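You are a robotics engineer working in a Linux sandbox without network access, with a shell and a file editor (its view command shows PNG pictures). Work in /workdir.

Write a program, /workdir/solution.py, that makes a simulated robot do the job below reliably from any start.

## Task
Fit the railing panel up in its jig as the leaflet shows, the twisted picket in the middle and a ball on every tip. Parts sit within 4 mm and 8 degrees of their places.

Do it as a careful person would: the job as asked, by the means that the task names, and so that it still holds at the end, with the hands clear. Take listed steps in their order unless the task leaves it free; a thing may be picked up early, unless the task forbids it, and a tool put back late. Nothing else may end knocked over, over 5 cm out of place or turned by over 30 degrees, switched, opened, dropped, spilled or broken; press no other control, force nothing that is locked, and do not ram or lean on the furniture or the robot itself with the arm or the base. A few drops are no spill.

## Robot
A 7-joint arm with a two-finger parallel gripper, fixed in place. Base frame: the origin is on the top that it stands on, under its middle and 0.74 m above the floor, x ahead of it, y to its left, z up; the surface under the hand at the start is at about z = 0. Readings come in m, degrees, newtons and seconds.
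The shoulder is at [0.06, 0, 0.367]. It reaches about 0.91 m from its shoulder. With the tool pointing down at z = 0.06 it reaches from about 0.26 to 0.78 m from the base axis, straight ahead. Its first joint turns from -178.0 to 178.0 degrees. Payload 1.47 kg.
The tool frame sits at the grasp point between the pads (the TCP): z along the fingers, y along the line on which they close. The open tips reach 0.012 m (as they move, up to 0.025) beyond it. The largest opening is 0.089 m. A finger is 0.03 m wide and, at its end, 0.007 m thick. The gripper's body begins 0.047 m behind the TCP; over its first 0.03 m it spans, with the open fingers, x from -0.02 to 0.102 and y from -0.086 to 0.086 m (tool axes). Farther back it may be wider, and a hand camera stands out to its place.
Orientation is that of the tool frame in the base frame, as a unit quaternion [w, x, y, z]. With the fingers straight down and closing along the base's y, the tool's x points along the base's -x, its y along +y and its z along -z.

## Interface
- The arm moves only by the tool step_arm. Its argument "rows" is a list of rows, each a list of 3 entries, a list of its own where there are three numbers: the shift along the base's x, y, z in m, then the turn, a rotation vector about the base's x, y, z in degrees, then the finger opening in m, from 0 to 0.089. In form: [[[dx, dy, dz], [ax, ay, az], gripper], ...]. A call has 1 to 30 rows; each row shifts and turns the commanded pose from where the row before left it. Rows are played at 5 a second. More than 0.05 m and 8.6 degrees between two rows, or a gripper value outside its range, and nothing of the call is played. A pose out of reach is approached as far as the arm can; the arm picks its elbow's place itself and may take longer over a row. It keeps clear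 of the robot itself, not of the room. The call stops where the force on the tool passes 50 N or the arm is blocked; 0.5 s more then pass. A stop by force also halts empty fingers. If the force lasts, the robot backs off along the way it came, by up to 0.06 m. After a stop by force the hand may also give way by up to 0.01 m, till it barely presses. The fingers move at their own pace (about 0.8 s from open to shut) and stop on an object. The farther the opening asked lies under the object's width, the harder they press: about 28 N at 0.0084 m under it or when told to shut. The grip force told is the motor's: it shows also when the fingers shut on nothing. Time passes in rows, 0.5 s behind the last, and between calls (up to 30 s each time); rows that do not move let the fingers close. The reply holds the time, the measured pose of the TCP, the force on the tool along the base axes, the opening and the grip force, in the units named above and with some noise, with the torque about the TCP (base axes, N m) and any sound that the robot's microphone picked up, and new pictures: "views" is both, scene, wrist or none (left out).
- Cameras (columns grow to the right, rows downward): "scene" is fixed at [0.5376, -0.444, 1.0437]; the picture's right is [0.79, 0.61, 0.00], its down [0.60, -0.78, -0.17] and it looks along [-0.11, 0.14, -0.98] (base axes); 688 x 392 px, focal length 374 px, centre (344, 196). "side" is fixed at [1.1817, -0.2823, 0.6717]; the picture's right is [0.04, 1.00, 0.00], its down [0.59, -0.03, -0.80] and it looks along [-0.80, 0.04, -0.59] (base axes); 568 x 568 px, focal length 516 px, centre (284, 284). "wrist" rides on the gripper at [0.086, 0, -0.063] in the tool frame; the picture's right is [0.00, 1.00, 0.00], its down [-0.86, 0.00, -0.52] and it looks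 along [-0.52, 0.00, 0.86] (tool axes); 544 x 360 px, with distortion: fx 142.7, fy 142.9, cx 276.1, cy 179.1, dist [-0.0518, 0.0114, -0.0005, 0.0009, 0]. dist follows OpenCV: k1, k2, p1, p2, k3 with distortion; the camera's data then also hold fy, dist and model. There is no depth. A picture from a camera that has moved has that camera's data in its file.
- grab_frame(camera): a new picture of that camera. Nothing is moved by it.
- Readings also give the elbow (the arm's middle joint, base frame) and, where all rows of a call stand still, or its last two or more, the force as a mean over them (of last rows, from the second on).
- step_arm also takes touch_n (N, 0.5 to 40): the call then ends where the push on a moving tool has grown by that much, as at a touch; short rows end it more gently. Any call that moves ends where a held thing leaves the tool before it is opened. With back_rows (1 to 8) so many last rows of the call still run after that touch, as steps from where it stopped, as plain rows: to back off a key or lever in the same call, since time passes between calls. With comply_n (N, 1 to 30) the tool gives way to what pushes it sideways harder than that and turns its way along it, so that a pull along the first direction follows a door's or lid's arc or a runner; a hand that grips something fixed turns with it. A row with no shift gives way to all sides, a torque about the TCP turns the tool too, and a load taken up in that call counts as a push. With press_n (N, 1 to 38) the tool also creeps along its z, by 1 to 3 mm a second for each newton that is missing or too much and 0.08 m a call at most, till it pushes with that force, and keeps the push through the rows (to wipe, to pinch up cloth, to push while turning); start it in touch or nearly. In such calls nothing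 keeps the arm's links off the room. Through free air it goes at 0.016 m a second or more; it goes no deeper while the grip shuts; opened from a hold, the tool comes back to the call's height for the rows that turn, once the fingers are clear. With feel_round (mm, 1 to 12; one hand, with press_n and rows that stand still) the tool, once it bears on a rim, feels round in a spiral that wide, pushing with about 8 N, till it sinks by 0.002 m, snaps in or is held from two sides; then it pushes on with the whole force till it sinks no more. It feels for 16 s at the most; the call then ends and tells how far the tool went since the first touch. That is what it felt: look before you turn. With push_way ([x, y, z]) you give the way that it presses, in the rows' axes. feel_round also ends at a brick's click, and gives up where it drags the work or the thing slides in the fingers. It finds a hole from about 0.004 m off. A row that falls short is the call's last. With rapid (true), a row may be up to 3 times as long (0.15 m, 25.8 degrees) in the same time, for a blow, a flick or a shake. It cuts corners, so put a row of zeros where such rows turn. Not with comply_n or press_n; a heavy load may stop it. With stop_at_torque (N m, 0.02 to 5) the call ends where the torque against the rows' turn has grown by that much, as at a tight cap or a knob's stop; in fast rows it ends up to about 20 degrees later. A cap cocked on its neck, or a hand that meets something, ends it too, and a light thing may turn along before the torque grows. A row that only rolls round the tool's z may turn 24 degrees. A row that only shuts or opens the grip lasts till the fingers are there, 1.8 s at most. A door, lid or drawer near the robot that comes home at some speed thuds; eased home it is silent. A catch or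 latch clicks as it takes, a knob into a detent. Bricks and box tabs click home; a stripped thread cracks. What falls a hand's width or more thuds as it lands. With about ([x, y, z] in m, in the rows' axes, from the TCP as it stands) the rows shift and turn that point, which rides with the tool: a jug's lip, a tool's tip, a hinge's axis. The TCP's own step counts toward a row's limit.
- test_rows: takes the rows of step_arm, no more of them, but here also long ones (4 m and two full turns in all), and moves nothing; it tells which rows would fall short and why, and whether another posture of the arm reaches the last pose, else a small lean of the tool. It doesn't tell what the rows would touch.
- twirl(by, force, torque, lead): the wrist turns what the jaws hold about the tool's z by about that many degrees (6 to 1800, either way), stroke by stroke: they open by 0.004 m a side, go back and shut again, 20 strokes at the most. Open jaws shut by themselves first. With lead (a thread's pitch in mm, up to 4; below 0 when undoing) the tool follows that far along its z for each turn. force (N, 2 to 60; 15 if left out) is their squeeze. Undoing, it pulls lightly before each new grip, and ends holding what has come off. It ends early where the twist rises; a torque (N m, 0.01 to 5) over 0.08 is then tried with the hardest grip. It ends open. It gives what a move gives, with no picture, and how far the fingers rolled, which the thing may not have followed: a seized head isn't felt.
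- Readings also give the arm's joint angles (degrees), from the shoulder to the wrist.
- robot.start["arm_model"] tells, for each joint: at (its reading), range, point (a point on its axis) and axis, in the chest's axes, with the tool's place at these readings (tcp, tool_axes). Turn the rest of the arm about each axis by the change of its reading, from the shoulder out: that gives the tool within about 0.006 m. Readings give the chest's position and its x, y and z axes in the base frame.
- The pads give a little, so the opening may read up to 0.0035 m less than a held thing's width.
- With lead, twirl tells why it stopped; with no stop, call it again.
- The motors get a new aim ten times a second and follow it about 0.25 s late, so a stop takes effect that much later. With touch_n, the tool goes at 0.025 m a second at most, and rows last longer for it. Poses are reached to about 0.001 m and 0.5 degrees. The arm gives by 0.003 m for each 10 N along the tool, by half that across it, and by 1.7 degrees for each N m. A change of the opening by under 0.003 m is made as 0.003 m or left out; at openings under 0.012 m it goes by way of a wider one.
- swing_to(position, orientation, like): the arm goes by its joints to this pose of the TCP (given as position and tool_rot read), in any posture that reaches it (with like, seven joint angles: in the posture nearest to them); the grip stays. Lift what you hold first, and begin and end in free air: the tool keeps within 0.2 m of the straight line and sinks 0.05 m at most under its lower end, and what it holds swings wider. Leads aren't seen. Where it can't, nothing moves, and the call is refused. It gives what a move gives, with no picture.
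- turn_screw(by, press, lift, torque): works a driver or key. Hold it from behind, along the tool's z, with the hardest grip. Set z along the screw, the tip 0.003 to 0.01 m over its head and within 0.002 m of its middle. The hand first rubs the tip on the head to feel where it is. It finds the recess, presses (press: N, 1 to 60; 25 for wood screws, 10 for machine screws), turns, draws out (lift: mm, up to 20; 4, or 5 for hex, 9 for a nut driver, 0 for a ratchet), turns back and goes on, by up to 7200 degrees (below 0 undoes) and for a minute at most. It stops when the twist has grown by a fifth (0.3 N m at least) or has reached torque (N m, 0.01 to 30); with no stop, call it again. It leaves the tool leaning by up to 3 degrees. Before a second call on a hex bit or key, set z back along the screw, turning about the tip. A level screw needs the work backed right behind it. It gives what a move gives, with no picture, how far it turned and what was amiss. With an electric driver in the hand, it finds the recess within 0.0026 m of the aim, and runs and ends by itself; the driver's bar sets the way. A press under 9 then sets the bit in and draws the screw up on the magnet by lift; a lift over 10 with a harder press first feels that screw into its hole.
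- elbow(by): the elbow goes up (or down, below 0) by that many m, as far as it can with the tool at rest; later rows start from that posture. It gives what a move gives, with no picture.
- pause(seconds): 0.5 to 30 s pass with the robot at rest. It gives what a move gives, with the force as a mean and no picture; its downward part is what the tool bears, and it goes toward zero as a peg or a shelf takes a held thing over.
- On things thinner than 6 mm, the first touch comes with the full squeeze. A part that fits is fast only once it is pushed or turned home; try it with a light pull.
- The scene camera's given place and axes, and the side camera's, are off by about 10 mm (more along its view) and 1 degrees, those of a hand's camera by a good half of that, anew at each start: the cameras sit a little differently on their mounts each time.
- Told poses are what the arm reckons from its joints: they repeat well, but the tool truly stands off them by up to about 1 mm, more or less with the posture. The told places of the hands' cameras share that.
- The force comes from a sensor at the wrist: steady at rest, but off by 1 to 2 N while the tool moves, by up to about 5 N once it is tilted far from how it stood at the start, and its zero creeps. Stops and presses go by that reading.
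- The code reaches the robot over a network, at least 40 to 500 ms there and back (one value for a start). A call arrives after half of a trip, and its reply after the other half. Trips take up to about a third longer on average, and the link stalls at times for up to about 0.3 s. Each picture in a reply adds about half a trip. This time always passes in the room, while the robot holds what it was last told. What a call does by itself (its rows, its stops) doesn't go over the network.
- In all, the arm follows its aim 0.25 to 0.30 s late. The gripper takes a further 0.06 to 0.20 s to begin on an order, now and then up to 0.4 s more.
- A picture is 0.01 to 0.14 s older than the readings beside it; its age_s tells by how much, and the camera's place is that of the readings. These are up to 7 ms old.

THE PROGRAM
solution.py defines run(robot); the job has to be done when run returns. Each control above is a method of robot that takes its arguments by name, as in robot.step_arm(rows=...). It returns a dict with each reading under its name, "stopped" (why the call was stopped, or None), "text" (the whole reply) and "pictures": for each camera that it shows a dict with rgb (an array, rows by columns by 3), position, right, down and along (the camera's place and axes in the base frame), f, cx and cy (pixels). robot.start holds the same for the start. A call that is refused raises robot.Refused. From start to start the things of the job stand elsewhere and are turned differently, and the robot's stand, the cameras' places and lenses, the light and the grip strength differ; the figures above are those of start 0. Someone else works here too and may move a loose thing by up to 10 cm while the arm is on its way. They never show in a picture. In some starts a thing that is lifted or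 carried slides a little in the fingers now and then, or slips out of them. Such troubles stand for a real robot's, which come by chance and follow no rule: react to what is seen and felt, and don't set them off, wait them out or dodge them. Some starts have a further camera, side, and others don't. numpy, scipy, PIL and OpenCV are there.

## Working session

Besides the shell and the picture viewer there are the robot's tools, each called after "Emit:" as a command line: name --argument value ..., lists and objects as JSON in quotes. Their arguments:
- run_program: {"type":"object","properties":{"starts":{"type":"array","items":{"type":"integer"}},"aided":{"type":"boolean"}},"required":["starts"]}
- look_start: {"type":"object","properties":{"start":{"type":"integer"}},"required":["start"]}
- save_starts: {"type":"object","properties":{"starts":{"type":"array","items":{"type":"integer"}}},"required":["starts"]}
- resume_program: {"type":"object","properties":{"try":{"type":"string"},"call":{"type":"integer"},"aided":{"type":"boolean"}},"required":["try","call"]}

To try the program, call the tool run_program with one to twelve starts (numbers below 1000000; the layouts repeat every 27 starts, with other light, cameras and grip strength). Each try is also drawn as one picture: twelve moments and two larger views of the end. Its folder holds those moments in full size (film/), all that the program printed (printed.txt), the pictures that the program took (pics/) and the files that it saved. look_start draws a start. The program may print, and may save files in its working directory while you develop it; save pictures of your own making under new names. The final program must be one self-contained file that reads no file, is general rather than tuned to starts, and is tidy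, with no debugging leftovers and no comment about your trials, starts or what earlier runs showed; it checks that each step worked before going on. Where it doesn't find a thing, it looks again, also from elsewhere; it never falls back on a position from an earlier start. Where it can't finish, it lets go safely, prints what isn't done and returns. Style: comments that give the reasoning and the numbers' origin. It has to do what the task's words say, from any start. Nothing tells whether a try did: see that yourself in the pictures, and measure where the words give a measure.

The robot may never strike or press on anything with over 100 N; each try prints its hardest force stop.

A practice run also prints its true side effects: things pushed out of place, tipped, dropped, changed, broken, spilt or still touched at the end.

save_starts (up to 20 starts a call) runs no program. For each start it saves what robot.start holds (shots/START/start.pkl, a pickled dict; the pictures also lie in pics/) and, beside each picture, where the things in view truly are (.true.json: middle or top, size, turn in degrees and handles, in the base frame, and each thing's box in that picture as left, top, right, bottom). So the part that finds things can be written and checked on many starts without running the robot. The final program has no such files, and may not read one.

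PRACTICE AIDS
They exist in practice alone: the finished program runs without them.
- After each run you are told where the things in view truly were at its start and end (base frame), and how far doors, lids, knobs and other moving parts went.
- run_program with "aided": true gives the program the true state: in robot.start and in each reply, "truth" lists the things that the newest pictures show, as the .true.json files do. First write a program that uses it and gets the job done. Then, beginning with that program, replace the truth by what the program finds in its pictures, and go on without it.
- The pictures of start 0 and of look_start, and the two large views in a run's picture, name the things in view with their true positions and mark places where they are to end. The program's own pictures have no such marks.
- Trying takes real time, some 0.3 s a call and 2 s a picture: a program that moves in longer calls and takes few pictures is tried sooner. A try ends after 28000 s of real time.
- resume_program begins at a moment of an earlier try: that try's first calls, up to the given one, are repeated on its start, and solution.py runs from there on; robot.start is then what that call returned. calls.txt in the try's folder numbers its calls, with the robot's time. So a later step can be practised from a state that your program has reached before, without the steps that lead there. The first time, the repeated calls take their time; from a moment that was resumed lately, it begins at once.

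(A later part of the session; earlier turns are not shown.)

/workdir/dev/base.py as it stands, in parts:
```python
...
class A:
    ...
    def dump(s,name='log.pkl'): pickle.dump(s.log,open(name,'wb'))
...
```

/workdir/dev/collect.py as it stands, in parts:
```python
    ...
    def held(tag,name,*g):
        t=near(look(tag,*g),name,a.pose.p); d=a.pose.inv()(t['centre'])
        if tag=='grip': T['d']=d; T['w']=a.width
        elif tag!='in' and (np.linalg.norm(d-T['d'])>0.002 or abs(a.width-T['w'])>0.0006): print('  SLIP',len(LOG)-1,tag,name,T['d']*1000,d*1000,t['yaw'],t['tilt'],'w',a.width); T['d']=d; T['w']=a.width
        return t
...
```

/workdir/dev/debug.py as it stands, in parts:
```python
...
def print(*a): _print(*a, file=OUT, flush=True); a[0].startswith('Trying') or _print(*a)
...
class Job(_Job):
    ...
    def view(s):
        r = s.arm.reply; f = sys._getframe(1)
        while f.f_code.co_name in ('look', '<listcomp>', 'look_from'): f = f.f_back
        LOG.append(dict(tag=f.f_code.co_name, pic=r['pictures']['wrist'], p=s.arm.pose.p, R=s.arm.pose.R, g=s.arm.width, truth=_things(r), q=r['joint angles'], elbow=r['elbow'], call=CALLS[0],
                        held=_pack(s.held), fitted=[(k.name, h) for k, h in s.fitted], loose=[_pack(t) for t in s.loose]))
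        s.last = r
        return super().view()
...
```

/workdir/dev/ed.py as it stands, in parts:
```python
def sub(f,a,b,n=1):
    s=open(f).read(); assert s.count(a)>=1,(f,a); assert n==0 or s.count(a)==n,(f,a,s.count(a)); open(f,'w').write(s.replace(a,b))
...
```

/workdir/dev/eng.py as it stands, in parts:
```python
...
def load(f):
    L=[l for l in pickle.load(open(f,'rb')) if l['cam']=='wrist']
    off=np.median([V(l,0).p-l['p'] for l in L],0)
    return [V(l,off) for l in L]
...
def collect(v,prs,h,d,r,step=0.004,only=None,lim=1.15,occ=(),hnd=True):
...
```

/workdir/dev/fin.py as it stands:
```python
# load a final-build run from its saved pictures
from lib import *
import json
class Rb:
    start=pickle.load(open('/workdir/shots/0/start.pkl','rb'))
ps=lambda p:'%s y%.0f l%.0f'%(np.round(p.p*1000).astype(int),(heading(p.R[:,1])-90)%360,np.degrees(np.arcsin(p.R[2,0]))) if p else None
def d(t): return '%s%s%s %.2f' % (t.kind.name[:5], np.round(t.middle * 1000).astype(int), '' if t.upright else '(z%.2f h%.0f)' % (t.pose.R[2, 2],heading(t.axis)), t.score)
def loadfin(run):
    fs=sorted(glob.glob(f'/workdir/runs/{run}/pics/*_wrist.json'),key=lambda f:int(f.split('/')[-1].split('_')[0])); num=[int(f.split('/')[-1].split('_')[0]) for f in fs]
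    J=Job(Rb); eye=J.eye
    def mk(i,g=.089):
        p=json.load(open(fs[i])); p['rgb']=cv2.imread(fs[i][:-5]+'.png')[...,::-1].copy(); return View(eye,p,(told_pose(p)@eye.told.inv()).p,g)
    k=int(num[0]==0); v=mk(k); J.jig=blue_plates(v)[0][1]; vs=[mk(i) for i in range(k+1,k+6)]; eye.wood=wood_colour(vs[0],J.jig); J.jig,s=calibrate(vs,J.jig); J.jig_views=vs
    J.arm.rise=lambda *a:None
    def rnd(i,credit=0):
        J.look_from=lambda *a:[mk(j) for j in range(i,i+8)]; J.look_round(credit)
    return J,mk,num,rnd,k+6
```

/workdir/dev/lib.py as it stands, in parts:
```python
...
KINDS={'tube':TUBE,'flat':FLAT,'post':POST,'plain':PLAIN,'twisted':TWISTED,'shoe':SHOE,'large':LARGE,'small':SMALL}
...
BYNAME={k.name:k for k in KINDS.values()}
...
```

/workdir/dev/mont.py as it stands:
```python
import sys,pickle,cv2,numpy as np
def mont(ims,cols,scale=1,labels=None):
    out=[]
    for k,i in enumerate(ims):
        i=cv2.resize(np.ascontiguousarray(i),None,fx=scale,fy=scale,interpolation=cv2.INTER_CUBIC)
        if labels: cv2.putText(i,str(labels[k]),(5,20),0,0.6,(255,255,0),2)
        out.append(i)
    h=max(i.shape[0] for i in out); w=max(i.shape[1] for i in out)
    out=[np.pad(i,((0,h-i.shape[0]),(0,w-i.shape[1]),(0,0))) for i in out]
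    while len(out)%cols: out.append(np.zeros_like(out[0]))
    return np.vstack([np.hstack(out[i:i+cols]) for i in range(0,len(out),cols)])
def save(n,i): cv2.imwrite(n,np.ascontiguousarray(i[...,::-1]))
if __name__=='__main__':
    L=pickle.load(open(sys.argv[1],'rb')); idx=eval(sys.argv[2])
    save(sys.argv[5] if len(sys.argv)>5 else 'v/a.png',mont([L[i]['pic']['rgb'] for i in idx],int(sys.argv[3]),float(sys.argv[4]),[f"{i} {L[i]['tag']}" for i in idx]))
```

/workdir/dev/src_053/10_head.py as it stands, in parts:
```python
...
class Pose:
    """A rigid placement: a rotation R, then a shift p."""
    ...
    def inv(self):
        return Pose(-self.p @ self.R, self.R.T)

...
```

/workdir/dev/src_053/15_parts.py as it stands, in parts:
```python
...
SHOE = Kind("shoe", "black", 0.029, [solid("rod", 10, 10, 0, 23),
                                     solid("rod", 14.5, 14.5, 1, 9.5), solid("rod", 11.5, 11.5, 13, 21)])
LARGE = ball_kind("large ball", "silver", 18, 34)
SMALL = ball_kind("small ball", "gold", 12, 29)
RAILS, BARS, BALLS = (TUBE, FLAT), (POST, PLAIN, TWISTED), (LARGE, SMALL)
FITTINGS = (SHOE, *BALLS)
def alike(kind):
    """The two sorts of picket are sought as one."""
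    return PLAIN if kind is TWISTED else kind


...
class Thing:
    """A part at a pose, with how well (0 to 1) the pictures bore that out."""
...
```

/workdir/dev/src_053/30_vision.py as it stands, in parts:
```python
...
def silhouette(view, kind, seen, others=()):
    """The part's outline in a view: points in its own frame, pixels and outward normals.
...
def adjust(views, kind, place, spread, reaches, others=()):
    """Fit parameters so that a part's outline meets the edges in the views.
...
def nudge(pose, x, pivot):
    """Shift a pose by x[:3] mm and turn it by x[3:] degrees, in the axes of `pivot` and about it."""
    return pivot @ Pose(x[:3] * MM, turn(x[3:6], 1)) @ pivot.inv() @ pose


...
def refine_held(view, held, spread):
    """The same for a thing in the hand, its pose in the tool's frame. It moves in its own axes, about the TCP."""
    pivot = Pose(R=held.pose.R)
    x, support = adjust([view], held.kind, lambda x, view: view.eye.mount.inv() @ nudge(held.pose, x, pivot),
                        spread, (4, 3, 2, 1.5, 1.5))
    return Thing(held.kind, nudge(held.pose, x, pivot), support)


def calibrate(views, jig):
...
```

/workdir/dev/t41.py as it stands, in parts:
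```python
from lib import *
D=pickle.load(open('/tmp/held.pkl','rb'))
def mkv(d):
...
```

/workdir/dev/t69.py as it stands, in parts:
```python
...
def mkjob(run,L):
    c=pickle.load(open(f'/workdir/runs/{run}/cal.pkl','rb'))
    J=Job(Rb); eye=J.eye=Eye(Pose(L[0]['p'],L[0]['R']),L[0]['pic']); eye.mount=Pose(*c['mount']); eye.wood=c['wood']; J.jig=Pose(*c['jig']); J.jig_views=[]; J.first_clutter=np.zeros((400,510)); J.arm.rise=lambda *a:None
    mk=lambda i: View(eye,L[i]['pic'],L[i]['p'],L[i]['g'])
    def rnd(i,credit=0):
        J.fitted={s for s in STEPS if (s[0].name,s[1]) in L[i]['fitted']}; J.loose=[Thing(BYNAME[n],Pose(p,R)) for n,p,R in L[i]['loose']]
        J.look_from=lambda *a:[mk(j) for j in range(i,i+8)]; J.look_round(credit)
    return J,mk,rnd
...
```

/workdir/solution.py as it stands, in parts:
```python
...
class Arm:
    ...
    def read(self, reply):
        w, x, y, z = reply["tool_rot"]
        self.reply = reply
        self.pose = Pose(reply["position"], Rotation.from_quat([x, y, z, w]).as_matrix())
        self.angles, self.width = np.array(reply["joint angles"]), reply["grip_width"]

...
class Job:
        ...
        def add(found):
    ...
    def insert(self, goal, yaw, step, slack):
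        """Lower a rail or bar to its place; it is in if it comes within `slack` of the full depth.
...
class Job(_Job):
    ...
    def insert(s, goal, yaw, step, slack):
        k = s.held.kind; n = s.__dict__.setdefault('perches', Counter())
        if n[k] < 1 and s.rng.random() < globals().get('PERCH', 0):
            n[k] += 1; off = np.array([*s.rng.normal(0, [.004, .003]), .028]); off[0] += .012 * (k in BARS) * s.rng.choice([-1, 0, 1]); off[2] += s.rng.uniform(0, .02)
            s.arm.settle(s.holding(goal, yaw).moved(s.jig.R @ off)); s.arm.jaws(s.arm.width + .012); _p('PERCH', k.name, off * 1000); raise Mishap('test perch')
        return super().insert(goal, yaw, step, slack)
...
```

```bash
cd /workdir/dev; export OMP_NUM_THREADS=1; cat > t78.py <<'E'
from t69 import *
L=pickle.load(open('/workdir/runs/058_start239/log.pkl','rb'))[:92]
J,mk,rnd=mkjob('058_start239',L); ims=[]
for i in (82,87):
    v=mk(i); n,p,R=L[i]['held']; h=Thing(BYNAME[n],Pose(p,R)); s=refine_held(v,h,(1.5,.5,3,.3,3,.5))
    im=cv2.resize(L[i]['pic']['rgb'],None,fx=6,fy=6,interpolation=cv2.INTER_CUBIC)
    for t,c in ((h,(0,255,0)),(s,(255,0,0))):
        _,uv,_=silhouette(v,t.kind,v.eye.mount.inv()@t.pose)
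        for q in uv: cv2.circle(im,tuple(((q+.5)*6).astype(int)),2,c,-1)
    c=(uv.mean(0)*6).astype(int); ims.append(im[c[1]-300:c[1]+300,c[0]-300:c[0]+300])
    for reaches in ((4,3,2,1.5,1.5),(2,1.5,1.5)):
        pv=Pose(R=h.pose.R); x,sup=adjust([v],h.kind,lambda x,view:view.eye.mount.inv()@nudge(h.pose,x,pv),(1.5,.5,3,.3,3,.5),reaches); print(i,reaches,'%.2f'%sup,(nudge(h.pose,x,pv).p-h.pose.p)*1000)
save('/tmp/a.png',mont(ims,2))
E
python3 t78.py
```

```text
82 (4, 3, 2, 1.5, 1.5) 0.91 [-0.1  0.1 -0.8]
82 (2, 1.5, 1.5) 0.91 [-0.1  0.1 -0.8]
87 (4, 3, 2, 1.5, 1.5) 0.77 [ 3.9  0.  -4.2]
87 (2, 1.5, 1.5) 0.80 [ 0.3  0.1 -0.1]
```

View /tmp/a.png

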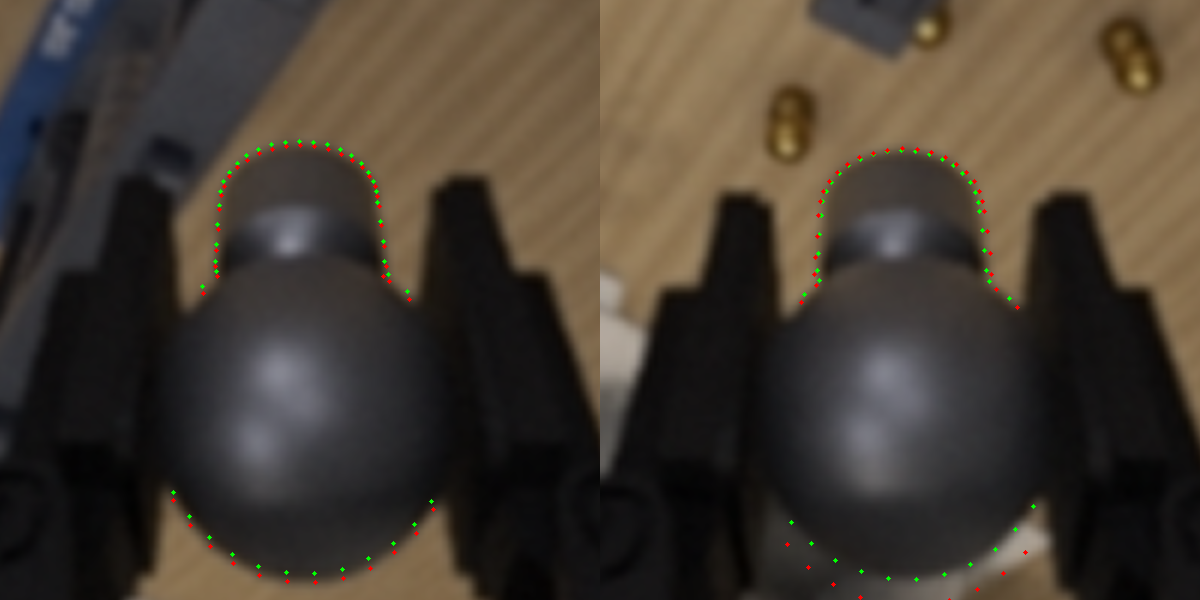

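```bash
cd /workdir/dev; export OMP_NUM_THREADS=1; cat > t79.py <<'E'
from t69 import *
import os,gc
out=[]
for f in sorted(glob.glob('/workdir/runs/0[345]*/log.pkl'))[::-1]:
    run=f.split('/')[3]
    if not os.path.exists(f.replace('log.pkl','cal.pkl')): continue
    L=pickle.load(open(f,'rb'))
    try: J,mk,rnd=mkjob(run,L)
    except Exception as e: continue
    for i,l in enumerate(L):
        if l['tag']!='measure' or not l['held']: continue
        n,p,R=l['held']; h=Thing(BYNAME[n],Pose(p,R)); v=mk(i); k=h.kind
        ts=[t for t in l['truth'] if any(kk in t['name'] and alike(K) is alike(k) for kk,K in KINDS.items())]
        if not ts: continue
        sp=(1.5,.5,3 if k in FITTINGS else 1 if k in RAILS else .5,.3,3,.5); res=[]
        for reaches in ((2,1.5,1.5),(4,3,2,1.5,1.5)):
            pv=Pose(R=h.pose.R); x,sup=adjust([v],k,lambda x,view:view.eye.mount.inv()@nudge(h.pose,x,pv),sp,reaches); P=v.tool@nudge(h.pose,x,pv)
            c=P([0,0,{SHOE:.0115,LARGE:.026,SMALL:.0205}.get(k,0)]); e=min(((c-t['centre'])*1000 for t in ts),key=np.linalg.norm); res+= [sup,np.hypot(*e[:2]),e[2],*(P.p*1000)]
        out.append((run,i,n,*res))
    del L,J,mk,rnd; gc.collect()
pickle.dump(out,open('/tmp/held.pkl','wb')); print(len(out))
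for o in out:
    if np.linalg.norm(np.subtract(o[6:9],o[12:15]))>0.8: print(o[0],o[1],o[2][:6],'near %.2f xy %.1f z %.1f'%o[3:6],'| wide %.2f xy %.1f z %.1f'%o[9:12])
E
timeout 560 python3 t79.py | head -60
```

```text
939
058_start239 87 large  near 0.80 xy 0.4 z 1.2 | wide 0.77 xy 3.1 z 5.4
055_start242 11 plain  near 0.84 xy 0.5 z 3.3 | wide 0.89 xy 1.4 z 3.0
052_start238 48 end po near 0.83 xy 2.3 z 1.8 | wide 0.88 xy 0.6 z 1.6
052_start236 129 plain  near 0.81 xy 0.3 z 2.7 | wide 0.87 xy 0.9 z 2.0
052_start235 49 plain  near 0.85 xy 0.5 z 3.5 | wide 0.85 xy 1.3 z 2.7
052_start235 73 twiste near 0.61 xy 1.1 z 6.2 | wide 0.72 xy 2.7 z 5.9
052_start234 52 plain  near 0.79 xy 0.7 z 4.5 | wide 0.85 xy 1.7 z 3.8
051_start226 67 end po near 0.53 xy 2.4 z 0.7 | wide 0.61 xy 0.4 z 1.1
049_start230 41 plain  near 0.70 xy 1.2 z -1.6 | wide 0.85 xy 0.9 z -1.7
049_start230 66 flat r near 0.60 xy 1.1 z -1.6 | wide 0.62 xy 2.7 z 0.6
049_start226 136 end po near 0.75 xy 1.4 z 1.3 | wide 0.88 xy 0.9 z 1.1
049_start226 137 end po near 0.72 xy 1.1 z -8.7 | wide 0.80 xy 2.1 z -8.3
049_start226 138 end po near 0.21 xy 2.5 z -8.5 | wide 0.74 xy 2.6 z -7.7
049_start226 139 end po near 0.13 xy 3.8 z -7.6 | wide 0.80 xy 2.6 z -7.5
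049_start226 176 end po near 0.24 xy 2.1 z -7.5 | wide 0.76 xy 2.2 z -7.3
049_start226 177 end po near 0.13 xy 4.4 z -7.1 | wide 0.81 xy 2.5 z -7.1
049_start226 198 end po near 0.14 xy 4.5 z -5.2 | wide 0.81 xy 2.1 z -4.9
049_start226 235 end po near 0.22 xy 1.2 z -8.2 | wide 0.73 xy 2.4 z -7.2
049_start226 236 end po near 0.17 xy 4.3 z -7.4 | wide 0.78 xy 3.2 z -7.3
049_start226 254 end po near 0.73 xy 0.6 z 1.3 | wide 0.87 xy 0.9 z 1.1
049_start226 257 end po near 0.14 xy 4.1 z -6.7 | wide 0.78 xy 2.7 z -6.6
049_start226 292 end po near 0.72 xy 1.4 z 0.8 | wide 0.88 xy 0.7 z 0.8
049_start226 294 end po near 0.22 xy 1.6 z -7.7 | wide 0.78 xy 2.7 z -6.8
049_start226 295 end po near 0.12 xy 4.4 z -5.2 | wide 0.80 xy 2.4 z -5.2
049_start226 315 end po near 0.25 xy 1.6 z -7.5 | wide 0.80 xy 2.5 z -6.4
049_start226 316 end po near 0.16 xy 4.4 z -6.8 | wide 0.81 xy 2.7 z -6.4
049_start226 351 end po near 0.71 xy 1.2 z 1.8 | wide 0.88 xy 0.9 z 1.4
049_start226 354 end po near 0.13 xy 3.1 z -6.7 | wide 0.78 xy 2.1 z -6.5
049_start226 438 end po near 0.75 xy 1.3 z 0.7 | wide 0.79 xy 0.5 z 0.6
049_start226 440 end po near 0.17 xy 1.3 z -8.7 | wide 0.72 xy 2.8 z -7.7
049_start226 441 end po near 0.15 xy 3.8 z -6.5 | wide 0.79 xy 2.9 z -6.5
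049_start226 461 end po near 0.26 xy 2.4 z -8.2 | wide 0.80 xy 2.6 z -7.5
049_start226 462 end po near 0.11 xy 4.0 z -6.8 | wide 0.78 xy 2.3 z -6.8
049_start226 480 end po near 0.72 xy 1.5 z 1.3 | wide 0.86 xy 0.7 z 1.1
049_start226 483 end po near 0.13 xy 3.5 z -6.5 | wide 0.77 xy 2.1 z -6.4
049_start226 503 end po near 0.25 xy 1.4 z -7.9 | wide 0.75 xy 2.4 z -7.0
049_start226 504 end po near 0.13 xy 4.4 z -6.5 | wide 0.77 xy 3.4 z -6.3
049_start226 522 end po near 0.72 xy 0.8 z 1.1 | wide 0.77 xy 0.9 z 0.8
049_start226 524 end po near 0.22 xy 3.1 z -5.9 | wide 0.79 xy 1.8 z -5.9
049_start226 559 end po near 0.28 xy 2.5 z -6.7 | wide 0.79 xy 1.4 z -6.4
049_start226 560 end po near 0.09 xy 4.5 z -5.4 | wide 0.79 xy 2.4 z -5.1
049_start226 580 end po near 0.25 xy 2.7 z -7.2 | wide 0.78 xy 2.2 z -6.9
049_start226 581 end po near 0.16 xy 4.3 z -6.3 | wide 0.78 xy 2.0 z -5.9
049_start219 63 flat r near 0.72 xy 0.3 z 0.6 | wide 0.57 xy 0.5 z -0.3
049_start217 81 large  near 0.53 xy 0.8 z 3.8 | wide 0.64 xy 0.6 z 1.7
045_start203 77 flat r near 0.74 xy 0.9 z 0.1 | wide 0.70 xy 0.9 z 1.7
045_start176 66 flat r near 0.52 xy 1.0 z -0.1 | wide 0.56 xy 1.9 z 1.6
045_start165 28 tube r near 0.57 xy 0.9 z 0.6 | wide 0.57 xy 0.7 z -0.9
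042_start151 106 large  near 0.65 xy 1.1 z 3.0 | wide 0.91 xy 0.7 z 1.0
042_start151 121 small  near 0.60 xy 1.5 z 3.6 | wide 0.80 xy 1.1 z 1.9
041_start129 53 plain  near 0.61 xy 1.1 z 3.8 | wide 0.40 xy 2.7 z 3.7
041_start129 54 plain  near 0.48 xy 1.7 z 3.8 | wide 0.57 xy 0.4 z 3.9
041_start129 79 flat r near 0.61 xy 0.1 z 1.6 | wide 0.67 xy 0.8 z 3.0
041_start124 126 flat r near 0.76 xy 0.7 z 0.8 | wide 0.81 xy 0.3 z 1.6
041_start122 52 twiste near 0.50 xy 1.4 z 2.5 | wide 0.55 xy 2.9 z 2.5
041_start122 90 plain  near 0.68 xy 3.3 z 0.7 | wide 0.76 xy 1.5 z 1.0
041_start111 35 plain  near 0.91 xy 2.2 z 2.9 | wide 0.99 xy 1.3 z 2.7
041_start111 99 large  near 0.57 xy 1.7 z 0.8 | wide 0.64 xy 0.9 z 1.6
041_start110 93 flat r near 0.68 xy 0.9 z 0.5 | wide 0.73 xy 0.6 z 2.0
```

```bash
cd /workdir/dev; export OMP_NUM_THREADS=1; python3 - <<'E'
import sys; sys.path.insert(0,'/workdir/dev')
from ed import *
sub(V,'''    pivot = Pose(R=held.pose.R)
    x, support = adjust([view], held.kind, lambda x, view: view.eye.mount.inv() @ nudge(held.pose, x, pivot),
                        spread, (4, 3, 2, 1.5, 1.5))
    return Thing(held.kind, nudge(held.pose, x, pivot), support)
''','''    pivot = Pose(R=held.pose.R)
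    fit = partial(adjust, [view], held.kind, lambda x, view: view.eye.mount.inv() @ nudge(held.pose, x, pivot), spread)
    # A narrow search loses a thing that has slid; a wide one may catch an edge in the background.
    x, support = max(fit((2, 1.5, 1.5)), fit((4, 3, 2, 1.5, 1.5)), key=lambda found: found[1])
    return Thing(held.kind, nudge(held.pose, x, pivot), support)
''')
E
./mk.sh; cd ..; awk 'length>120{print FILENAME": "FNR": "length}' solution.py; python3 - <<'E'
import ast,re,collections
s=open('/workdir/solution.py').read(); t=ast.parse(s)
words=collections.Counter(re.findall(r'[A-Za-z_]\w*',re.sub(r'#.*','',s)))
names=set()
for n in ast.walk(t):
    if isinstance(n,(ast.FunctionDef,ast.ClassDef)): names.add(n.name)
    elif isinstance(n,ast.Name) and isinstance(n.ctx,ast.Store): names.add(n.id)
    elif isinstance(n,ast.Attribute) and isinstance(n.ctx,ast.Store): names.add(n.attr)
    elif isinstance(n,ast.alias): names.add((n.asname or n.name).split('.')[0])
    elif isinstance(n,ast.arg): names.add(n.arg)
print('unused',[n for n in names if words[n]<2 and not n.startswith('__')])
for f in ast.walk(t):
    if isinstance(f,ast.FunctionDef):
        st={n.id for n in ast.walk(f) if isinstance(n,ast.Name) and isinstance(n.ctx,ast.Store)}|{a.arg for a in f.args.args}; ld={n.id for n in ast.walk(f) if isinstance(n,ast.Name) and isinstance(n.ctx,ast.Load)}
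        if st-ld-{'_','self'}: print(f.name,st-ld)
print(re.findall(r'.*\b(?:truth|open\(|pickle|trial|debug|runs?\b|tried|earlier)\b.*',s))
E
sed -n 1,285p dev/src/30_vision.py
```

```text
2011 solution.py
unused ['run']
['def run(robot):']


# --------------------------------------------------------------------------------------------
# Seeing
# --------------------------------------------------------------------------------------------

def ramp(x, zero, one):
    return np.clip((x - zero) / (one - zero), 0, 1)


def blur(image, sigma):
    return cv2.GaussianBlur(image.astype(np.float32), (0, 0), sigma)


def sample(image, uv, how=cv2.INTER_LINEAR):
    """The image at pixel places given as an array of rows by columns by 2."""
    return cv2.remap(image, uv.astype(np.float32), None, how)


def told_pose(picture):
    axes = np.array([picture["right"], picture["down"], picture["along"]]).T
    return Pose(picture["position"], Rotation.from_matrix(axes).as_matrix())


class Picture:
    """A picture of any camera, taken at its word."""

    def __init__(self, picture):
        self.data = picture
        self.rgb = blur(picture["rgb"], 0.6)
        self.clear = np.ones(self.rgb.shape[:2], np.float32)

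    @property
    def camera(self):
        return told_pose(self.data)

    def pixels(self, points):
        """Points in the camera's frame to pixels."""
        data = self.data
        k1, k2, p1, p2, _ = data.get("dist", [0] * 5)
        depth = np.maximum(points[..., 2], 1e-3)
        x, y = np.clip(points[..., 0] / depth, -3, 3), np.clip(points[..., 1] / depth, -3, 3)
        r2 = x * x + y * y
        k = 1 + k1 * r2 + k2 * r2 * r2
        x, y = x * k + 2 * p1 * x * y + p2 * (r2 + 2 * x * x), y * k + p1 * (r2 + 2 * y * y) + 2 * p2 * x * y
        return np.stack([data["f"] * x + data["cx"], data.get("fy", data["f"]) * y + data["cy"]], -1)

    def project(self, points):
        return self.pixels(self.camera.inv()(points))


class Eye:
    """What is known about the hand's camera: where it sits, and the colour it gives the wood."""

    def __init__(self, tool, picture):
        self.told = self.mount = tool.inv() @ told_pose(picture)
        self.wood = None


class View(Picture):
    """A picture of the hand's camera."""

    def __init__(self, eye, picture, position, opening):
        super().__init__(picture)
        self.eye = eye
        # The camera's axes are told with one more digit than the tool's.
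        self.tool = Pose(position, told_pose(picture).R @ eye.told.R.T)
        # The lens smears beyond 55 degrees off its axis, and the hand hides the foot of the picture.
        self.clear[:5] = self.clear[305:] = self.clear[:, :85] = self.clear[:, 467:] = 0
        inner, tip = opening / 2, tip_reach(opening)
        for side in (-1, 1):
            for box in (((-0.015, 0.015), (inner + 0.001, inner + 0.011), (-0.03, tip)),
                        ((-0.016, 0.016), (inner + 0.003, inner + 0.018), (-0.04, tip - 0.018)),
                        ((-0.016, 0.016), (inner * 0.6 + 0.007, inner + 0.03), (-0.07, tip - 0.042))):
                corners = np.array(list(product(*box))) * [1, side, 1]
                uv = self.pixels(eye.mount.inv()(corners))
                cv2.fillConvexPoly(self.clear, cv2.convexHull(uv.round().astype(np.int32)), 0)

    @property
    def camera(self):
        return self.tool @ self.eye.mount

    def shows(self, point):
        return sample(self.clear, self.project(point)[None, None])[0, 0] > 0.99

    def clear_of(self, things):
        """The clear pixels, less those that the things cover."""
        clear = self.clear.copy()
        for thing in things:
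            for points in SURFACES[thing.kind.name]:
                cv2.fillConvexPoly(clear, cv2.convexHull(self.project(thing.pose(points)).round().astype(np.int32)), 0)
        return cv2.erode(clear, np.ones((3, 3)))

    @cached_property
    def contrast(self):
        """Brightness and tint against the wood's. Shadows leave no mark in the tint."""
        q = self.rgb / self.eye.wood
        return np.dstack([q.mean(2), 1.5 * (q[..., 2] - q[..., 0])]).astype(np.float32)

    @cached_property
    def colours(self):
        """For each colour, how much each pixel looks like it (0 to 1).

        The hue, log(blue / red) against the wood's, hardly changes with the lighting: gold -0.8,
        brown racks -0.15, wood 0, floor, paper and silver 0.4, steel 0.6 and the jig 1.4.
        """
        q = self.rgb / self.eye.wood
        hue = np.log((q[..., 2] + 0.03) / (q[..., 0] + 0.03))
        light = q[..., 1]
        # The hand shades the table, so brightness is taken against that of the wood nearby.
        wooden = (np.abs(hue) < 0.1) & (light > 0.4)
        light = light * (blur(wooden, 12) + 0.02) / (blur(wooden * light, 12) + 0.02)
        black = ramp(light, 0.55, 0.4) * ramp(hue, -0.3, -0.1) * ramp(hue, 1.0, 0.8)
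        grey = ramp(hue, 0.1, 0.25) * ramp(hue, 1.1, 0.9)
        # The racks differ from the table more in log(green / red): by -0.08, against 0.02 for its grain.
        brown = ramp(np.log((q[..., 1] + 0.03) / (q[..., 0] + 0.03)), -0.035, -0.06)
        colours = {
            "wood": ramp(np.abs(hue), 0.17, 0.1) * ramp(light, 0.5, 0.65) * (1 - brown),
            "brown": brown,
            "gold": ramp(hue, -0.2, -0.45),
            "silver": ramp(hue, 0.05, 0.2) * ramp(hue, 1.1, 0.9) * ramp(light, 0.3, 0.5),
            "steel": ramp(hue, 0.2, 0.45) * ramp(hue, 1.1, 0.9) * ramp(light, 1.1, 0.9),
            "iron": np.maximum(ramp(light, 0.8, 0.6) * ramp(hue, -0.14, -0.04) * ramp(hue, 1.0, 0.8),
                               grey * ramp(light, 1.2, 1.0)),
            "black": black,
            "blue": ramp(hue, 0.5, 1.0),
        }
        colours = {name: image.astype(np.float32) for name, image in colours.items()}
        # Where the jig's blue fades into the wood, a thin line has the hue of silver.
        colours["silver"] = cv2.morphologyEx(colours["silver"], cv2.MORPH_OPEN, np.ones((3, 3)))
        # The twist's bright glints lie between its dark flanks.
        closed = cv2.morphologyEx(colours["iron"], cv2.MORPH_CLOSE, np.ones((7, 7)))
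        colours["iron"] = np.maximum(colours["iron"], closed * grey.astype(np.float32))
        # Lying down, that picket mirrors the lamps and may outshine the paper.
        colours["bright iron"] = np.maximum(colours["iron"], grey.astype(np.float32))
        return colours


def outline(part, eye):
    """Points along the outline of one solid as seen from `eye`, with their tangents."""
    shape, middle, half = part
    eye = eye - middle
    lines = []

    def straight(centre, axis):
        count = max(2, min(25, int(half[axis] / 0.002)))
        along = np.linspace(-1, 1, count) * (half[axis] - min(0.002, 0.6 * half[axis]))
        lines.append((centre + along[:, None] * np.eye(3)[axis], np.tile(np.eye(3)[axis], (count, 1))))

    angles = np.linspace(0, 2 * np.pi, 36, endpoint=False)[:, None]
    if shape == "ball":
        towards, k = unit(eye), half[0] / np.linalg.norm(eye)
        a = unit(np.cross(towards, [0.1, 0.2, 1]))
        b = np.cross(towards, a)
        ring = a * np.cos(angles) + b * np.sin(angles)
        lines.append((half[0] * (k * towards + np.sqrt(1 - k * k) * ring), np.cross(towards, ring)))
    elif shape == "rod":
        ring = EX * np.cos(angles) + EY * np.sin(angles)
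        facing = ring @ eye > half[0]
        for end in (-1, 1):
            rim = ring[facing != (end * eye[2] > half[2])]
            lines.append((half[0] * rim + end * half[2] * EZ, np.cross(EZ, rim)))
            if facing.any():
                aside = end * np.degrees(np.arccos(half[0] / np.hypot(*eye[:2])))
                straight(half[0] * turn(EZ, heading(eye) + aside) @ EX, 2)
    else:
        for axis, first, second in product(range(3), (-1, 1), (-1, 1)):
            corner = np.roll([0, first, second], axis)
            faces_seen = np.sum(corner * eye > half)
            if (corner[2] == 1 and eye[2] > 0) if shape == "hole" else faces_seen == 1:
                straight(corner * half, axis)
    if not lines:
        return np.zeros((0, 3)), np.zeros((0, 3))
    return middle + np.vstack([p for p, _ in lines]), np.vstack([t for _, t in lines])


def in_line(part, eye, points):
    """Which of the sight lines from `eye` through the points meet the solid."""
    start, way = (eye - part.middle) / part.half, (points - eye) / part.half + 1e-12
    near, far = np.zeros(len(points)), np.full(len(points), np.inf)
    round_axes = {"rod": 2, "ball": 3}.get(part.shape, 0)
    if round_axes:
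        s, w = start[:round_axes], way[:, :round_axes]
        a, b = np.sum(w * w, 1), w @ s
        root = np.sqrt(np.maximum(b * b - a * (s @ s - 1), 0))
        near, far = np.maximum(near, (-b - root) / a), (-b + root) / a
    for axis in range(round_axes, 3):
        t = (np.array([[-1], [1]]) - start[axis]) / way[:, axis]
        near, far = np.maximum(near, t.min(0)), np.minimum(far, t.max(0))
    return near < far


def silhouette(view, kind, seen, others=()):
    """The part's outline in a view: points in its own frame, pixels and outward normals.

    `seen` is its pose in the camera's frame. Stretches in line with other things are left out.
    """
    eye = seen.inv().p
    found = []
    for part in kind.solids:
        points, tangents = outline(part, eye)
        uv = view.pixels(seen(points))
        along = unit(view.pixels(seen(points + 1e-4 * tangents)) - uv + 1e-9)
        normals = along[:, ::-1] * [-1, 1]
        outward = np.sign(np.sum((uv - view.pixels(seen(part.middle))) * normals, 1) + 1e-9)
        normals *= outward[:, None] * (-1 if part.shape == "hole" else 1)
        keep = seen(points)[:, 2] > 0.02
        for other in kind.solids:
            if other is not part and "hole" not in (other.shape, part.shape):
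                keep &= ~in_line(other, eye, points)
        found.append(np.hstack([points, uv, normals])[keep])
    found = np.vstack(found)
    for thing in others:
        camera = thing.pose.inv() @ view.camera
        for other in thing.kind.solids:
            found = found[~in_line(other, camera.p, (camera @ seen)(found[:, :3]))]
    if len(found):
        found = found[sample(view.clear, (found[:, 3:5] + 2 * found[:, 5:])[None])[0] > 0.99]
    return found[:, :3], found[:, 3:5], found[:, 5:]


def edges(view, colour, uv, normals, reach):
    """Search along each normal for the step from that colour to another: offsets and weights."""
    steps = np.arange(-reach - 2, reach + 2.01, 0.5)
    at = uv[:, None] + steps[:, None] * normals[:, None]
    along = normals[:, None, ::-1] * [-1, 1]
    # Silver is about as bright as the wood, so there the step in colour counts as well.
    image = np.dstack([view.contrast, 0.25 * view.colours[colour]]) if colour == "silver" else view.contrast
    profile = sum(sample(image, at + k * along, cv2.INTER_CUBIC) for k in (-1, 0, 1)) / 3
    slope = np.linalg.norm(gaussian_filter1d(profile, 1.0, axis=1, order=1), axis=2) * 2
    # Shiny parts mirror the wood at their rim, so the inside is judged 2 and 4 px in.
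    inside = np.maximum(*(sample(view.colours[colour], at - k * normals[:, None]) for k in (2, 4)))
    change = np.clip(inside - sample(view.colours[colour], at + 2 * normals[:, None]), 0, 1)[:, 4:-4]
    before, here, after = slope[:, 3:-5], slope[:, 4:-4], slope[:, 5:-3]
    steps = steps[4:-4]
    # 0.08 per pixel is the slope of a clear edge; the wood's grain gives about 0.02.
    weight = np.minimum(here / 0.08, 1) * (0.15 + 0.85 * change) * ((here >= before) & (here > after))
    pick = np.arange(len(uv)), np.argmax(weight * np.sqrt(here) * np.exp(-(steps / reach) ** 2), 1)
    bend = np.minimum(before[pick] - 2 * here[pick] + after[pick], -1e-9)
    offsets = steps[pick[1]] + 0.5 * np.clip(0.5 * (before[pick] - after[pick]) / bend, -1, 1)
    return offsets, weight[pick]


def adjust(views, kind, place, spread, reaches, others=()):
    """Fit parameters so that a part's outline meets the edges in the views.

    place(x, view) is the part's pose in that camera's frame; spread[i] is how far x[i] is expected
    to lie from 0. Returns x and the share of the outline that has a fitting edge within a pixel.
    """
    spread = np.asarray(spread, float)
    free = np.flatnonzero(spread)
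    x, swell, support = np.zeros(len(spread)), 0.0, 0.0
    for reach in reaches:
        rows, agreed = [], []
        for view in views:
            points, uv, normals = silhouette(view, kind, place(x, view), others)
            if len(points) < 4:
                continue
            offsets, weights = edges(view, kind.colour, uv, normals, reach)
            slopes = [np.sum((view.pixels(place(x + 0.01 * spread * (np.arange(len(x)) == i), view)(points))
                              - uv) * normals, 1) / 0.01 for i in free]
            # A last unknown: blur shrinks a small round thing by up to a pixel, which would read as distance.
            slopes.append(np.full(len(points), float(kind in FITTINGS)))
            agreed.append((np.abs(offsets - swell) < 1) * np.minimum(2 * weights, 1))
            # Neighbours along an edge err together: a view counts as 20 readings good to 0.3 px.
            rows.append(np.column_stack(slopes + [offsets, weights * min(1, 20 / len(points)) / 0.3 ** 2]))
        if not rows:
            break
        rows = np.vstack(rows)
        J, offsets, weights = rows[:, :-2], rows[:, -2], rows[:, -1]
        step, so_far = np.zeros(len(free) + 1), np.append(x[free] / spread[free], 0)
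        for scale in np.linspace(reach, max(0.5, reach / 4), 6):
            w = weights / (1 + ((offsets - J @ step) / scale) ** 2)
            step = np.linalg.solve(J.T @ (w[:, None] * J) + np.eye(len(step)), J.T @ (w * offsets) - so_far)
        x[free] += step[:-1] * spread[free]
        swell = step[-1]
        # A glimpse of a few points proves nothing.
        support = sum(map(np.sum, agreed)) / max(sum(map(len, agreed)), 30)
    return x, support


def nudge(pose, x, pivot):
    """Shift a pose by x[:3] mm and turn it by x[3:] degrees, in the axes of `pivot` and about it."""
    return pivot @ Pose(x[:3] * MM, turn(x[3:6], 1)) @ pivot.inv() @ pose
```

```bash
cd /workdir; cp solution.py dev/final_059.py; md5sum solution.py; df -h /workdir | tail -1
```

```text
9730281f650c788d0145928f47544b76  solution.py
/dev/vda        252G   17G   65G  21% /
```

Emit:
run_program --starts '[243,244,245,246,247,248]' --aided false

```text
start 243: the program ran to its end; ended at 846 s after 408 calls; force stops 0; side effects: none; picture: runs/059_start243/film.png
truly, at the start (base frame, m): punched tube rail middle [0.418, -0.363, 0.01], turned -4.0 degrees; punched flat rail middle [0.392, -0.468, 0.013], turned -5.0 degrees; end post middle [0.17, -0.374, 0.098], turned 0.0 degrees; end post middle [0.17, -0.324, 0.098], turned 0.0 degrees; plain picket middle [0.17, -0.274, 0.094], turned 0.0 degrees; twisted picket middle [0.17, -0.224, 0.094], turned 0.0 degrees; plain picket middle [0.17, -0.174, 0.094], turned 0.0 degrees; cast picket shoe middle [0.666, -0.453, 0.012], turned -28.0 degrees; cast picket shoe middle [0.735, -0.341, 0.012], turned -26.0 degrees; large ball finial middle [0.668, -0.294, 0.026], turned 10.0 degrees; small ball finial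 middle [0.598, -0.151, 0.02], turned 35.0 degrees; small ball finial middle [0.684, -0.233, 0.02], turned 11.0 degrees; small ball finial middle [0.711, -0.182, 0.02], turned 14.0 degrees; large ball finial middle [0.605, -0.422, 0.026], turned 6.0 degrees; leaflet middle [0.54, 0.12, 0.133], turned 7.0 degrees
truly, at the end (base frame, m): punched tube rail middle [0.43, -0.264, 0.018], turned 0.0 degrees; punched flat rail middle [0.43, -0.264, 0.172], turned 0.0 degrees; end post middle [0.3, -0.264, 0.098], turned 3.0 degrees; end post middle [0.56, -0.264, 0.098], turned 3.0 degrees; plain picket middle [0.495, -0.264, 0.098], turned 2.0 degrees; twisted picket middle [0.43, -0.264, 0.098], turned 2.0 degrees; plain picket middle [0.365, -0.264, 0.098], turned 2.0 degrees; cast picket shoe middle [0.365, -0.264, 0.04], turned -89.0 degrees; cast picket shoe middle [0.495, -0.264, 0.04], turned -89.0 degrees; large ball finial middle [0.3, -0.264, 0.202], turned -88.0 degrees; small ball finial middle [0.365, -0.265, 0.196], turned -88.0 degrees; small ball finial middle [0.43, -0.264, 0.196], turned -88.0 degrees; small ball finial middle [0.495, -0.264, 0.196], turned -88.0 degrees; large ball finial middle [0.56, -0.264, 0.202], turned -89.0 degrees
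The panel is fitted up.

start 244: the program ran to its end; ended at 1508 s after 730 calls; force stops 0; side effects: none; picture: runs/059_start244/film.png
truly, at the start (base frame, m): punched tube rail middle [0.413, -0.355, 0.01], turned -6.0 degrees; punched flat rail middle [0.429, -0.447, 0.016], turned 2.0 degrees; end post middle [0.17, -0.374, 0.098], turned 0.0 degrees; end post middle [0.17, -0.324, 0.098], turned 0.0 degrees; plain picket middle [0.17, -0.274, 0.094], turned 0.0 degrees; twisted picket middle [0.17, -0.224, 0.094], turned 0.0 degrees; plain picket middle [0.17, -0.174, 0.094], turned 0.0 degrees; cast picket shoe middle [0.607, -0.374, 0.012], turned -21.0 degrees; cast picket shoe middle [0.724, -0.396, 0.012], turned -39.0 degrees; large ball finial middle [0.666, -0.296, 0.026], turned 1.0 degrees; small ball finial middle [0.572, -0.169, 0.02], turned 23.0 degrees; small ball finial middle [0.779, -0.263, 0.02], turned 13.0 degrees; small ball finial middle [0.736, -0.178, 0.02], turned 20.0 degrees; large ball finial middle [0.718, -0.292, 0.026], turned 1.0 degrees
truly, at the end (base frame, m): punched tube rail middle [0.43, -0.264, 0.018], turned 0.0 degrees; punched flat rail middle [0.43, -0.264, 0.172], turned 0.0 degrees; end post middle [0.3, -0.264, 0.098], turned 3.0 degrees; end post middle [0.56, -0.264, 0.098], turned 3.0 degrees; plain picket middle [0.495, -0.264, 0.098], turned 2.0 degrees; twisted picket middle [0.43, -0.264, 0.098], turned 3.0 degrees; plain picket middle [0.365, -0.264, 0.098], turned 2.0 degrees; cast picket shoe middle [0.365, -0.264, 0.04], turned -90.0 degrees; cast picket shoe middle [0.495, -0.264, 0.04], turned -90.0 degrees; large ball finial middle [0.3, -0.264, 0.202],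 turned -88.0 degrees; small ball finial middle [0.365, -0.265, 0.196], turned -88.0 degrees; small ball finial middle [0.43, -0.265, 0.196], turned -88.0 degrees; small ball finial middle [0.495, -0.264, 0.196], turned -88.0 degrees; large ball finial middle [0.56, -0.264, 0.202], turned -88.0 degrees; leaflet middle [0.49, 0.003, 0.133], turned -6.0 degrees
Trying again: stopped in row 4: the held thing left the tool; the commanded pose is now the measured one
Trying again: the large ball does not go in
The panel is fitted up.

start 245: the program ran to its end; ended at 1010 s after 497 calls; force stops 0; side effects: rl shoe0 on the floor; picture: runs/059_start245/film.png
truly, at the start (base frame, m): punched tube rail middle [0.435, -0.349, 0.01], turned 4.0 degrees; punched flat rail middle [0.465, -0.486, 0.004], turned -2.0 degrees; end post middle [0.17, -0.374, 0.098], turned 0.0 degrees; end post middle [0.17, -0.324, 0.098], turned 0.0 degrees; plain picket middle [0.17, -0.274, 0.094], turned 0.0 degrees; twisted picket middle [0.17, -0.224, 0.094], turned 0.0 degrees; plain picket middle [0.17, -0.174, 0.094], turned 0.0 degrees; cast picket shoe middle [0.636, -0.373, 0.012], turned 22.0 degrees; cast picket shoe middle [0.724, -0.399, 0.012], turned -6.0 degrees; large ball finial middle [0.587, -0.172, 0.026], turned -11.0 degrees; small ball finial middle [0.652, -0.165, 0.02], turned 7.0 degrees; small ball finial middle [0.769, -0.282, 0.02], turned 24.0 degrees; small ball finial middle [0.704, -0.251, 0.02], turned -1.0 degrees; large ball finial middle [0.698, -0.315, 0.026], turned -15.0 degrees; leaflet middle [0.509, -0.005, 0.133], turned 0.0 degrees
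truly, at the end (base frame, m): punched tube rail middle [0.429, -0.264, 0.018], turned 0.0 degrees; punched flat rail middle [0.465, -0.486, 0.004], turned -2.0 degrees; end post middle [0.299, -0.264, 0.098], turned -1.0 degrees; end post middle [0.559, -0.264, 0.098], turned 0.0 degrees; plain picket middle [0.494, -0.264, 0.098], turned 2.0 degrees; twisted picket middle [0.429, -0.264, 0.098], turned 0.0 degrees; plain picket middle [0.364, -0.264, 0.098], turned 0.0 degrees; cast picket shoe middle [0.379, -0.673, -0.728], turned 69.0 degrees; cast picket shoe middle [0.494, -0.264, 0.04], turned -88.0 degrees; large ball finial middle [0.587, -0.172, 0.026], turned -11.0 degrees; small ball finial middle [0.652, -0.165, 0.02], turned 7.0 degrees; small ball finial middle [0.53, -0.164, 0.02], turned 15.0 degrees; small ball finial middle [0.704, -0.251, 0.02], turned -1.0 degrees; large ball finial middle [0.698, -0.315, 0.026], turned -15.0 degrees
Trying again: the held thing left the tool; the commanded pose is now the measured one
Trying again: the held thing left the tool; the commanded pose is now the measured one
Trying again: the held thing left the tool; the commanded pose is now the measured one
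Stopped: the next part is nowhere to be seen
Not fitted: shoe, flat rail, large ball, large ball, small ball, small ball, small ball

start 246: the program ran to its end; ended at 914 s after 480 calls; force stops 0; side effects: none; picture: runs/059_start246/film.png
truly, at the start (base frame, m): punched tube rail middle [0.386, -0.376, 0.01], turned -3.0 degrees; punched flat rail middle [0.346, -0.47, 0.011], turned -4.0 degrees; end post middle [0.17, -0.374, 0.098], turned 0.0 degrees; end post middle [0.17, -0.324, 0.098], turned 0.0 degrees; plain picket middle [0.17, -0.274, 0.094], turned 0.0 degrees; twisted picket middle [0.17, -0.224, 0.094], turned 0.0 degrees; plain picket middle [0.17, -0.174, 0.094], turned 0.0 degrees; cast picket shoe middle [0.572, -0.409, 0.012], turned 3.0 degrees; cast picket shoe middle [0.632, -0.461, 0.012], turned 8.0 degrees; large ball finial middle [0.674, -0.305, 0.026], turned 9.0 degrees; small ball finial middle [0.563, -0.113, 0.02], turned -14.0 degrees; small ball finial middle [0.752, -0.193, 0.02], turned 7.0 degrees; small ball finial middle [0.616, -0.169, 0.02], turned -17.0 degrees; large ball finial middle [0.747, -0.302, 0.026], turned 0.0 degrees
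truly, at the end (base frame, m): punched tube rail middle [0.43, -0.264, 0.018], turned 0.0 degrees; punched flat rail middle [0.43, -0.264, 0.172], turned 180.0 degrees; end post middle [0.3, -0.264, 0.098], turned 2.0 degrees; end post middle [0.56, -0.264, 0.098], turned 3.0 degrees; plain picket middle [0.495, -0.264, 0.098], turned 2.0 degrees; twisted picket middle [0.43, -0.264, 0.098], turned 2.0 degrees; plain picket middle [0.365, -0.264, 0.098], turned 2.0 degrees; cast picket shoe middle [0.495, -0.264, 0.04], turned -89.0 degrees; cast picket shoe middle [0.365, -0.264, 0.04], turned -88.0 degrees; large ball finial middle [0.56, -0.264, 0.202], turned -89.0 degrees; small ball finial middle [0.365, -0.264, 0.196], turned -88.0 degrees; small ball finial middle [0.495, -0.264, 0.196], turned -88.0 degrees; small ball finial middle [0.43, -0.264, 0.196], turned -88.0 degrees; large ball finial middle [0.3, -0.264, 0.202], turned -88.0 degrees
Trying again: the flat rail is not where it was
Trying again: the fingers met something beside the flat rail
The panel is fitted up.

start 247: the program ran to its end; ended at 788 s after 409 calls; force stops 0; side effects: none; picture: runs/059_start247/film.png
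truly, at the start (base frame, m): punched tube rail middle [0.452, -0.367, 0.01], turned 3.0 degrees; punched flat rail middle [0.465, -0.453, 0.016], turned -4.0 degrees; end post middle [0.17, -0.374, 0.098], turned 0.0 degrees; end post middle [0.17, -0.324, 0.098], turned 0.0 degrees; plain picket middle [0.17, -0.274, 0.094], turned 0.0 degrees; twisted picket middle [0.17, -0.224, 0.094], turned 0.0 degrees; plain picket middle [0.17, -0.174, 0.094], turned 0.0 degrees; cast picket shoe middle [0.678, -0.385, 0.012], turned 32.0 degrees; cast picket shoe middle [0.657, -0.447, 0.012], turned 0.0 degrees; large ball finial middle [0.649, -0.294, 0.026], turned 7.0 degrees; small ball finial middle [0.706, -0.317, 0.02], turned -27.0 degrees; small ball finial middle [0.773, -0.239, 0.02], turned -12.0 degrees; small ball finial middle [0.672, -0.19, 0.02], turned -24.0 degrees; large ball finial middle [0.772, -0.179, 0.026], turned 1.0 degrees; leaflet middle [0.437, 0.001, 0.133], turned -19.0 degrees
truly, at the end (base frame, m): punched tube rail middle [0.43, -0.264, 0.018], turned 0.0 degrees; punched flat rail middle [0.43, -0.264, 0.172], turned 0.0 degrees; end post middle [0.3, -0.264, 0.098], turned 3.0 degrees; end post middle [0.56, -0.264, 0.098], turned 3.0 degrees; plain picket middle [0.495, -0.264, 0.098], turned 3.0 degrees; twisted picket middle [0.43, -0.264, 0.098], turned 3.0 degrees; plain picket middle [0.365, -0.264, 0.098], turned 3.0 degrees; cast picket shoe middle [0.495, -0.264, 0.04], turned -90.0 degrees; cast picket shoe middle [0.366, -0.264, 0.04], turned -88.0 degrees; large ball finial middle [0.3, -0.264, 0.202], turned -88.0 degrees; small ball finial middle [0.431, -0.264, 0.196], turned 2.0 degrees; small ball finial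 middle [0.496, -0.264, 0.196], turned -88.0 degrees; small ball finial middle [0.365, -0.264, 0.196], turned -89.0 degrees; large ball finial middle [0.561, -0.264, 0.202], turned -88.0 degrees; leaflet middle [0.437, 0.001, 0.133], turned -19.0 degrees
The panel is fitted up.

start 248: the program ran to its end; ended at 801 s after 395 calls; force stops 0; side effects: none; picture: runs/059_start248/film.png
truly, at the start (base frame, m): punched tube rail middle [0.41, -0.357, 0.01], turned -1.0 degrees; punched flat rail middle [0.39, -0.48, 0.004], turned 2.0 degrees; end post middle [0.17, -0.374, 0.098], turned 0.0 degrees; end post middle [0.17, -0.324, 0.098], turned 0.0 degrees; plain picket middle [0.17, -0.274, 0.094], turned 0.0 degrees; twisted picket middle [0.17, -0.224, 0.094], turned 0.0 degrees; plain picket middle [0.17, -0.174, 0.094], turned 0.0 degrees; cast picket shoe middle [0.662, -0.37, 0.012], turned -13.0 degrees; cast picket shoe middle [0.786, -0.294, 0.012], turned -26.0 degrees; large ball finial middle [0.606, -0.371, 0.026], turned -1.0 degrees; small ball finial middle [0.668, -0.116, 0.02], turned -1.0 degrees; small ball finial middle [0.677, -0.301, 0.02], turned -2.0 degrees; small ball finial middle [0.625, -0.062, 0.02], turned -5.0 degrees; large ball finial middle [0.655, -0.423, 0.026], turned 1.0 degrees; leaflet middle [0.435, 0.088, 0.133], turned 7.0 degrees
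truly, at the end (base frame, m): punched tube rail middle [0.43, -0.264, 0.018], turned 0.0 degrees; punched flat rail middle [0.43, -0.264, 0.172], turned 0.0 degrees; end post middle [0.3, -0.264, 0.098], turned 2.0 degrees; end post middle [0.56, -0.265, 0.098], turned 3.0 degrees; plain picket middle [0.495, -0.264, 0.098], turned 2.0 degrees; twisted picket middle [0.43, -0.264, 0.098], turned 2.0 degrees; plain picket middle [0.365, -0.264, 0.098], turned 2.0 degrees; cast picket shoe middle [0.365, -0.264, 0.04], turned -177.0 degrees; cast picket shoe middle [0.495, -0.264, 0.04], turned -89.0 degrees; large ball finial middle [0.3, -0.264, 0.202], turned -88.0 degrees; small ball finial middle [0.43, -0.264, 0.196], turned -88.0 degrees; small ball finial middle [0.495, -0.265, 0.196], turned 2.0 degrees; small ball finial middle [0.365, -0.264, 0.196], turned -89.0 degrees; large ball finial middle [0.56, -0.264, 0.202], turned -89.0 degrees; leaflet middle [0.435, 0.088, 0.133], turned 7.0 degrees
The panel is fitted up.
```

```bash
cd /workdir; ls runs/059_start245 runs/059_start245/film; cat runs/059_start245/printed.txt; grep -v "step_arm$\|swing_to$" runs/059_start245/calls.txt | head; cat > dev/t80.py <<'E'
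import sys,glob,json,numpy as np
run=sys.argv[1]; a,b=int(sys.argv[2]),int(sys.argv[3])
fs=sorted(glob.glob(f'/workdir/runs/{run}/pics/*_wrist.json'),key=lambda f:int(f.split('/')[-1].split('_')[0]))
print(len(fs))
from lib import *
p=json.load(open(fs[1])); print([k for k in p])
E
cd dev; python3 t80.py 059_start245 0 1
```

```text
runs/059_start245:
calls.txt
film
film.png
pics
printed.txt
solution.py

runs/059_start245/film:
00_0s.png
01_35s.png
02_59s.png
03_130s.png
04_183s.png
05_257s.png
06_320s.png
07_441s.png
08_619s.png
09_809s.png
10_898s.png
11_1010s.png
Trying again: the held thing left the tool; the commanded pose is now the measured one
Trying again: the held thing left the tool; the commanded pose is now the measured one
Trying again: the held thing left the tool; the commanded pose is now the measured one
Stopped: the next part is nowhere to be seen
Not fitted: shoe, flat rail, large ball, large ball, small ball, small ball, small ball
138
['position', 'right', 'down', 'along', 'f', 'cx', 'cy', 'fy', 'dist', 'model', 'age_s']
```

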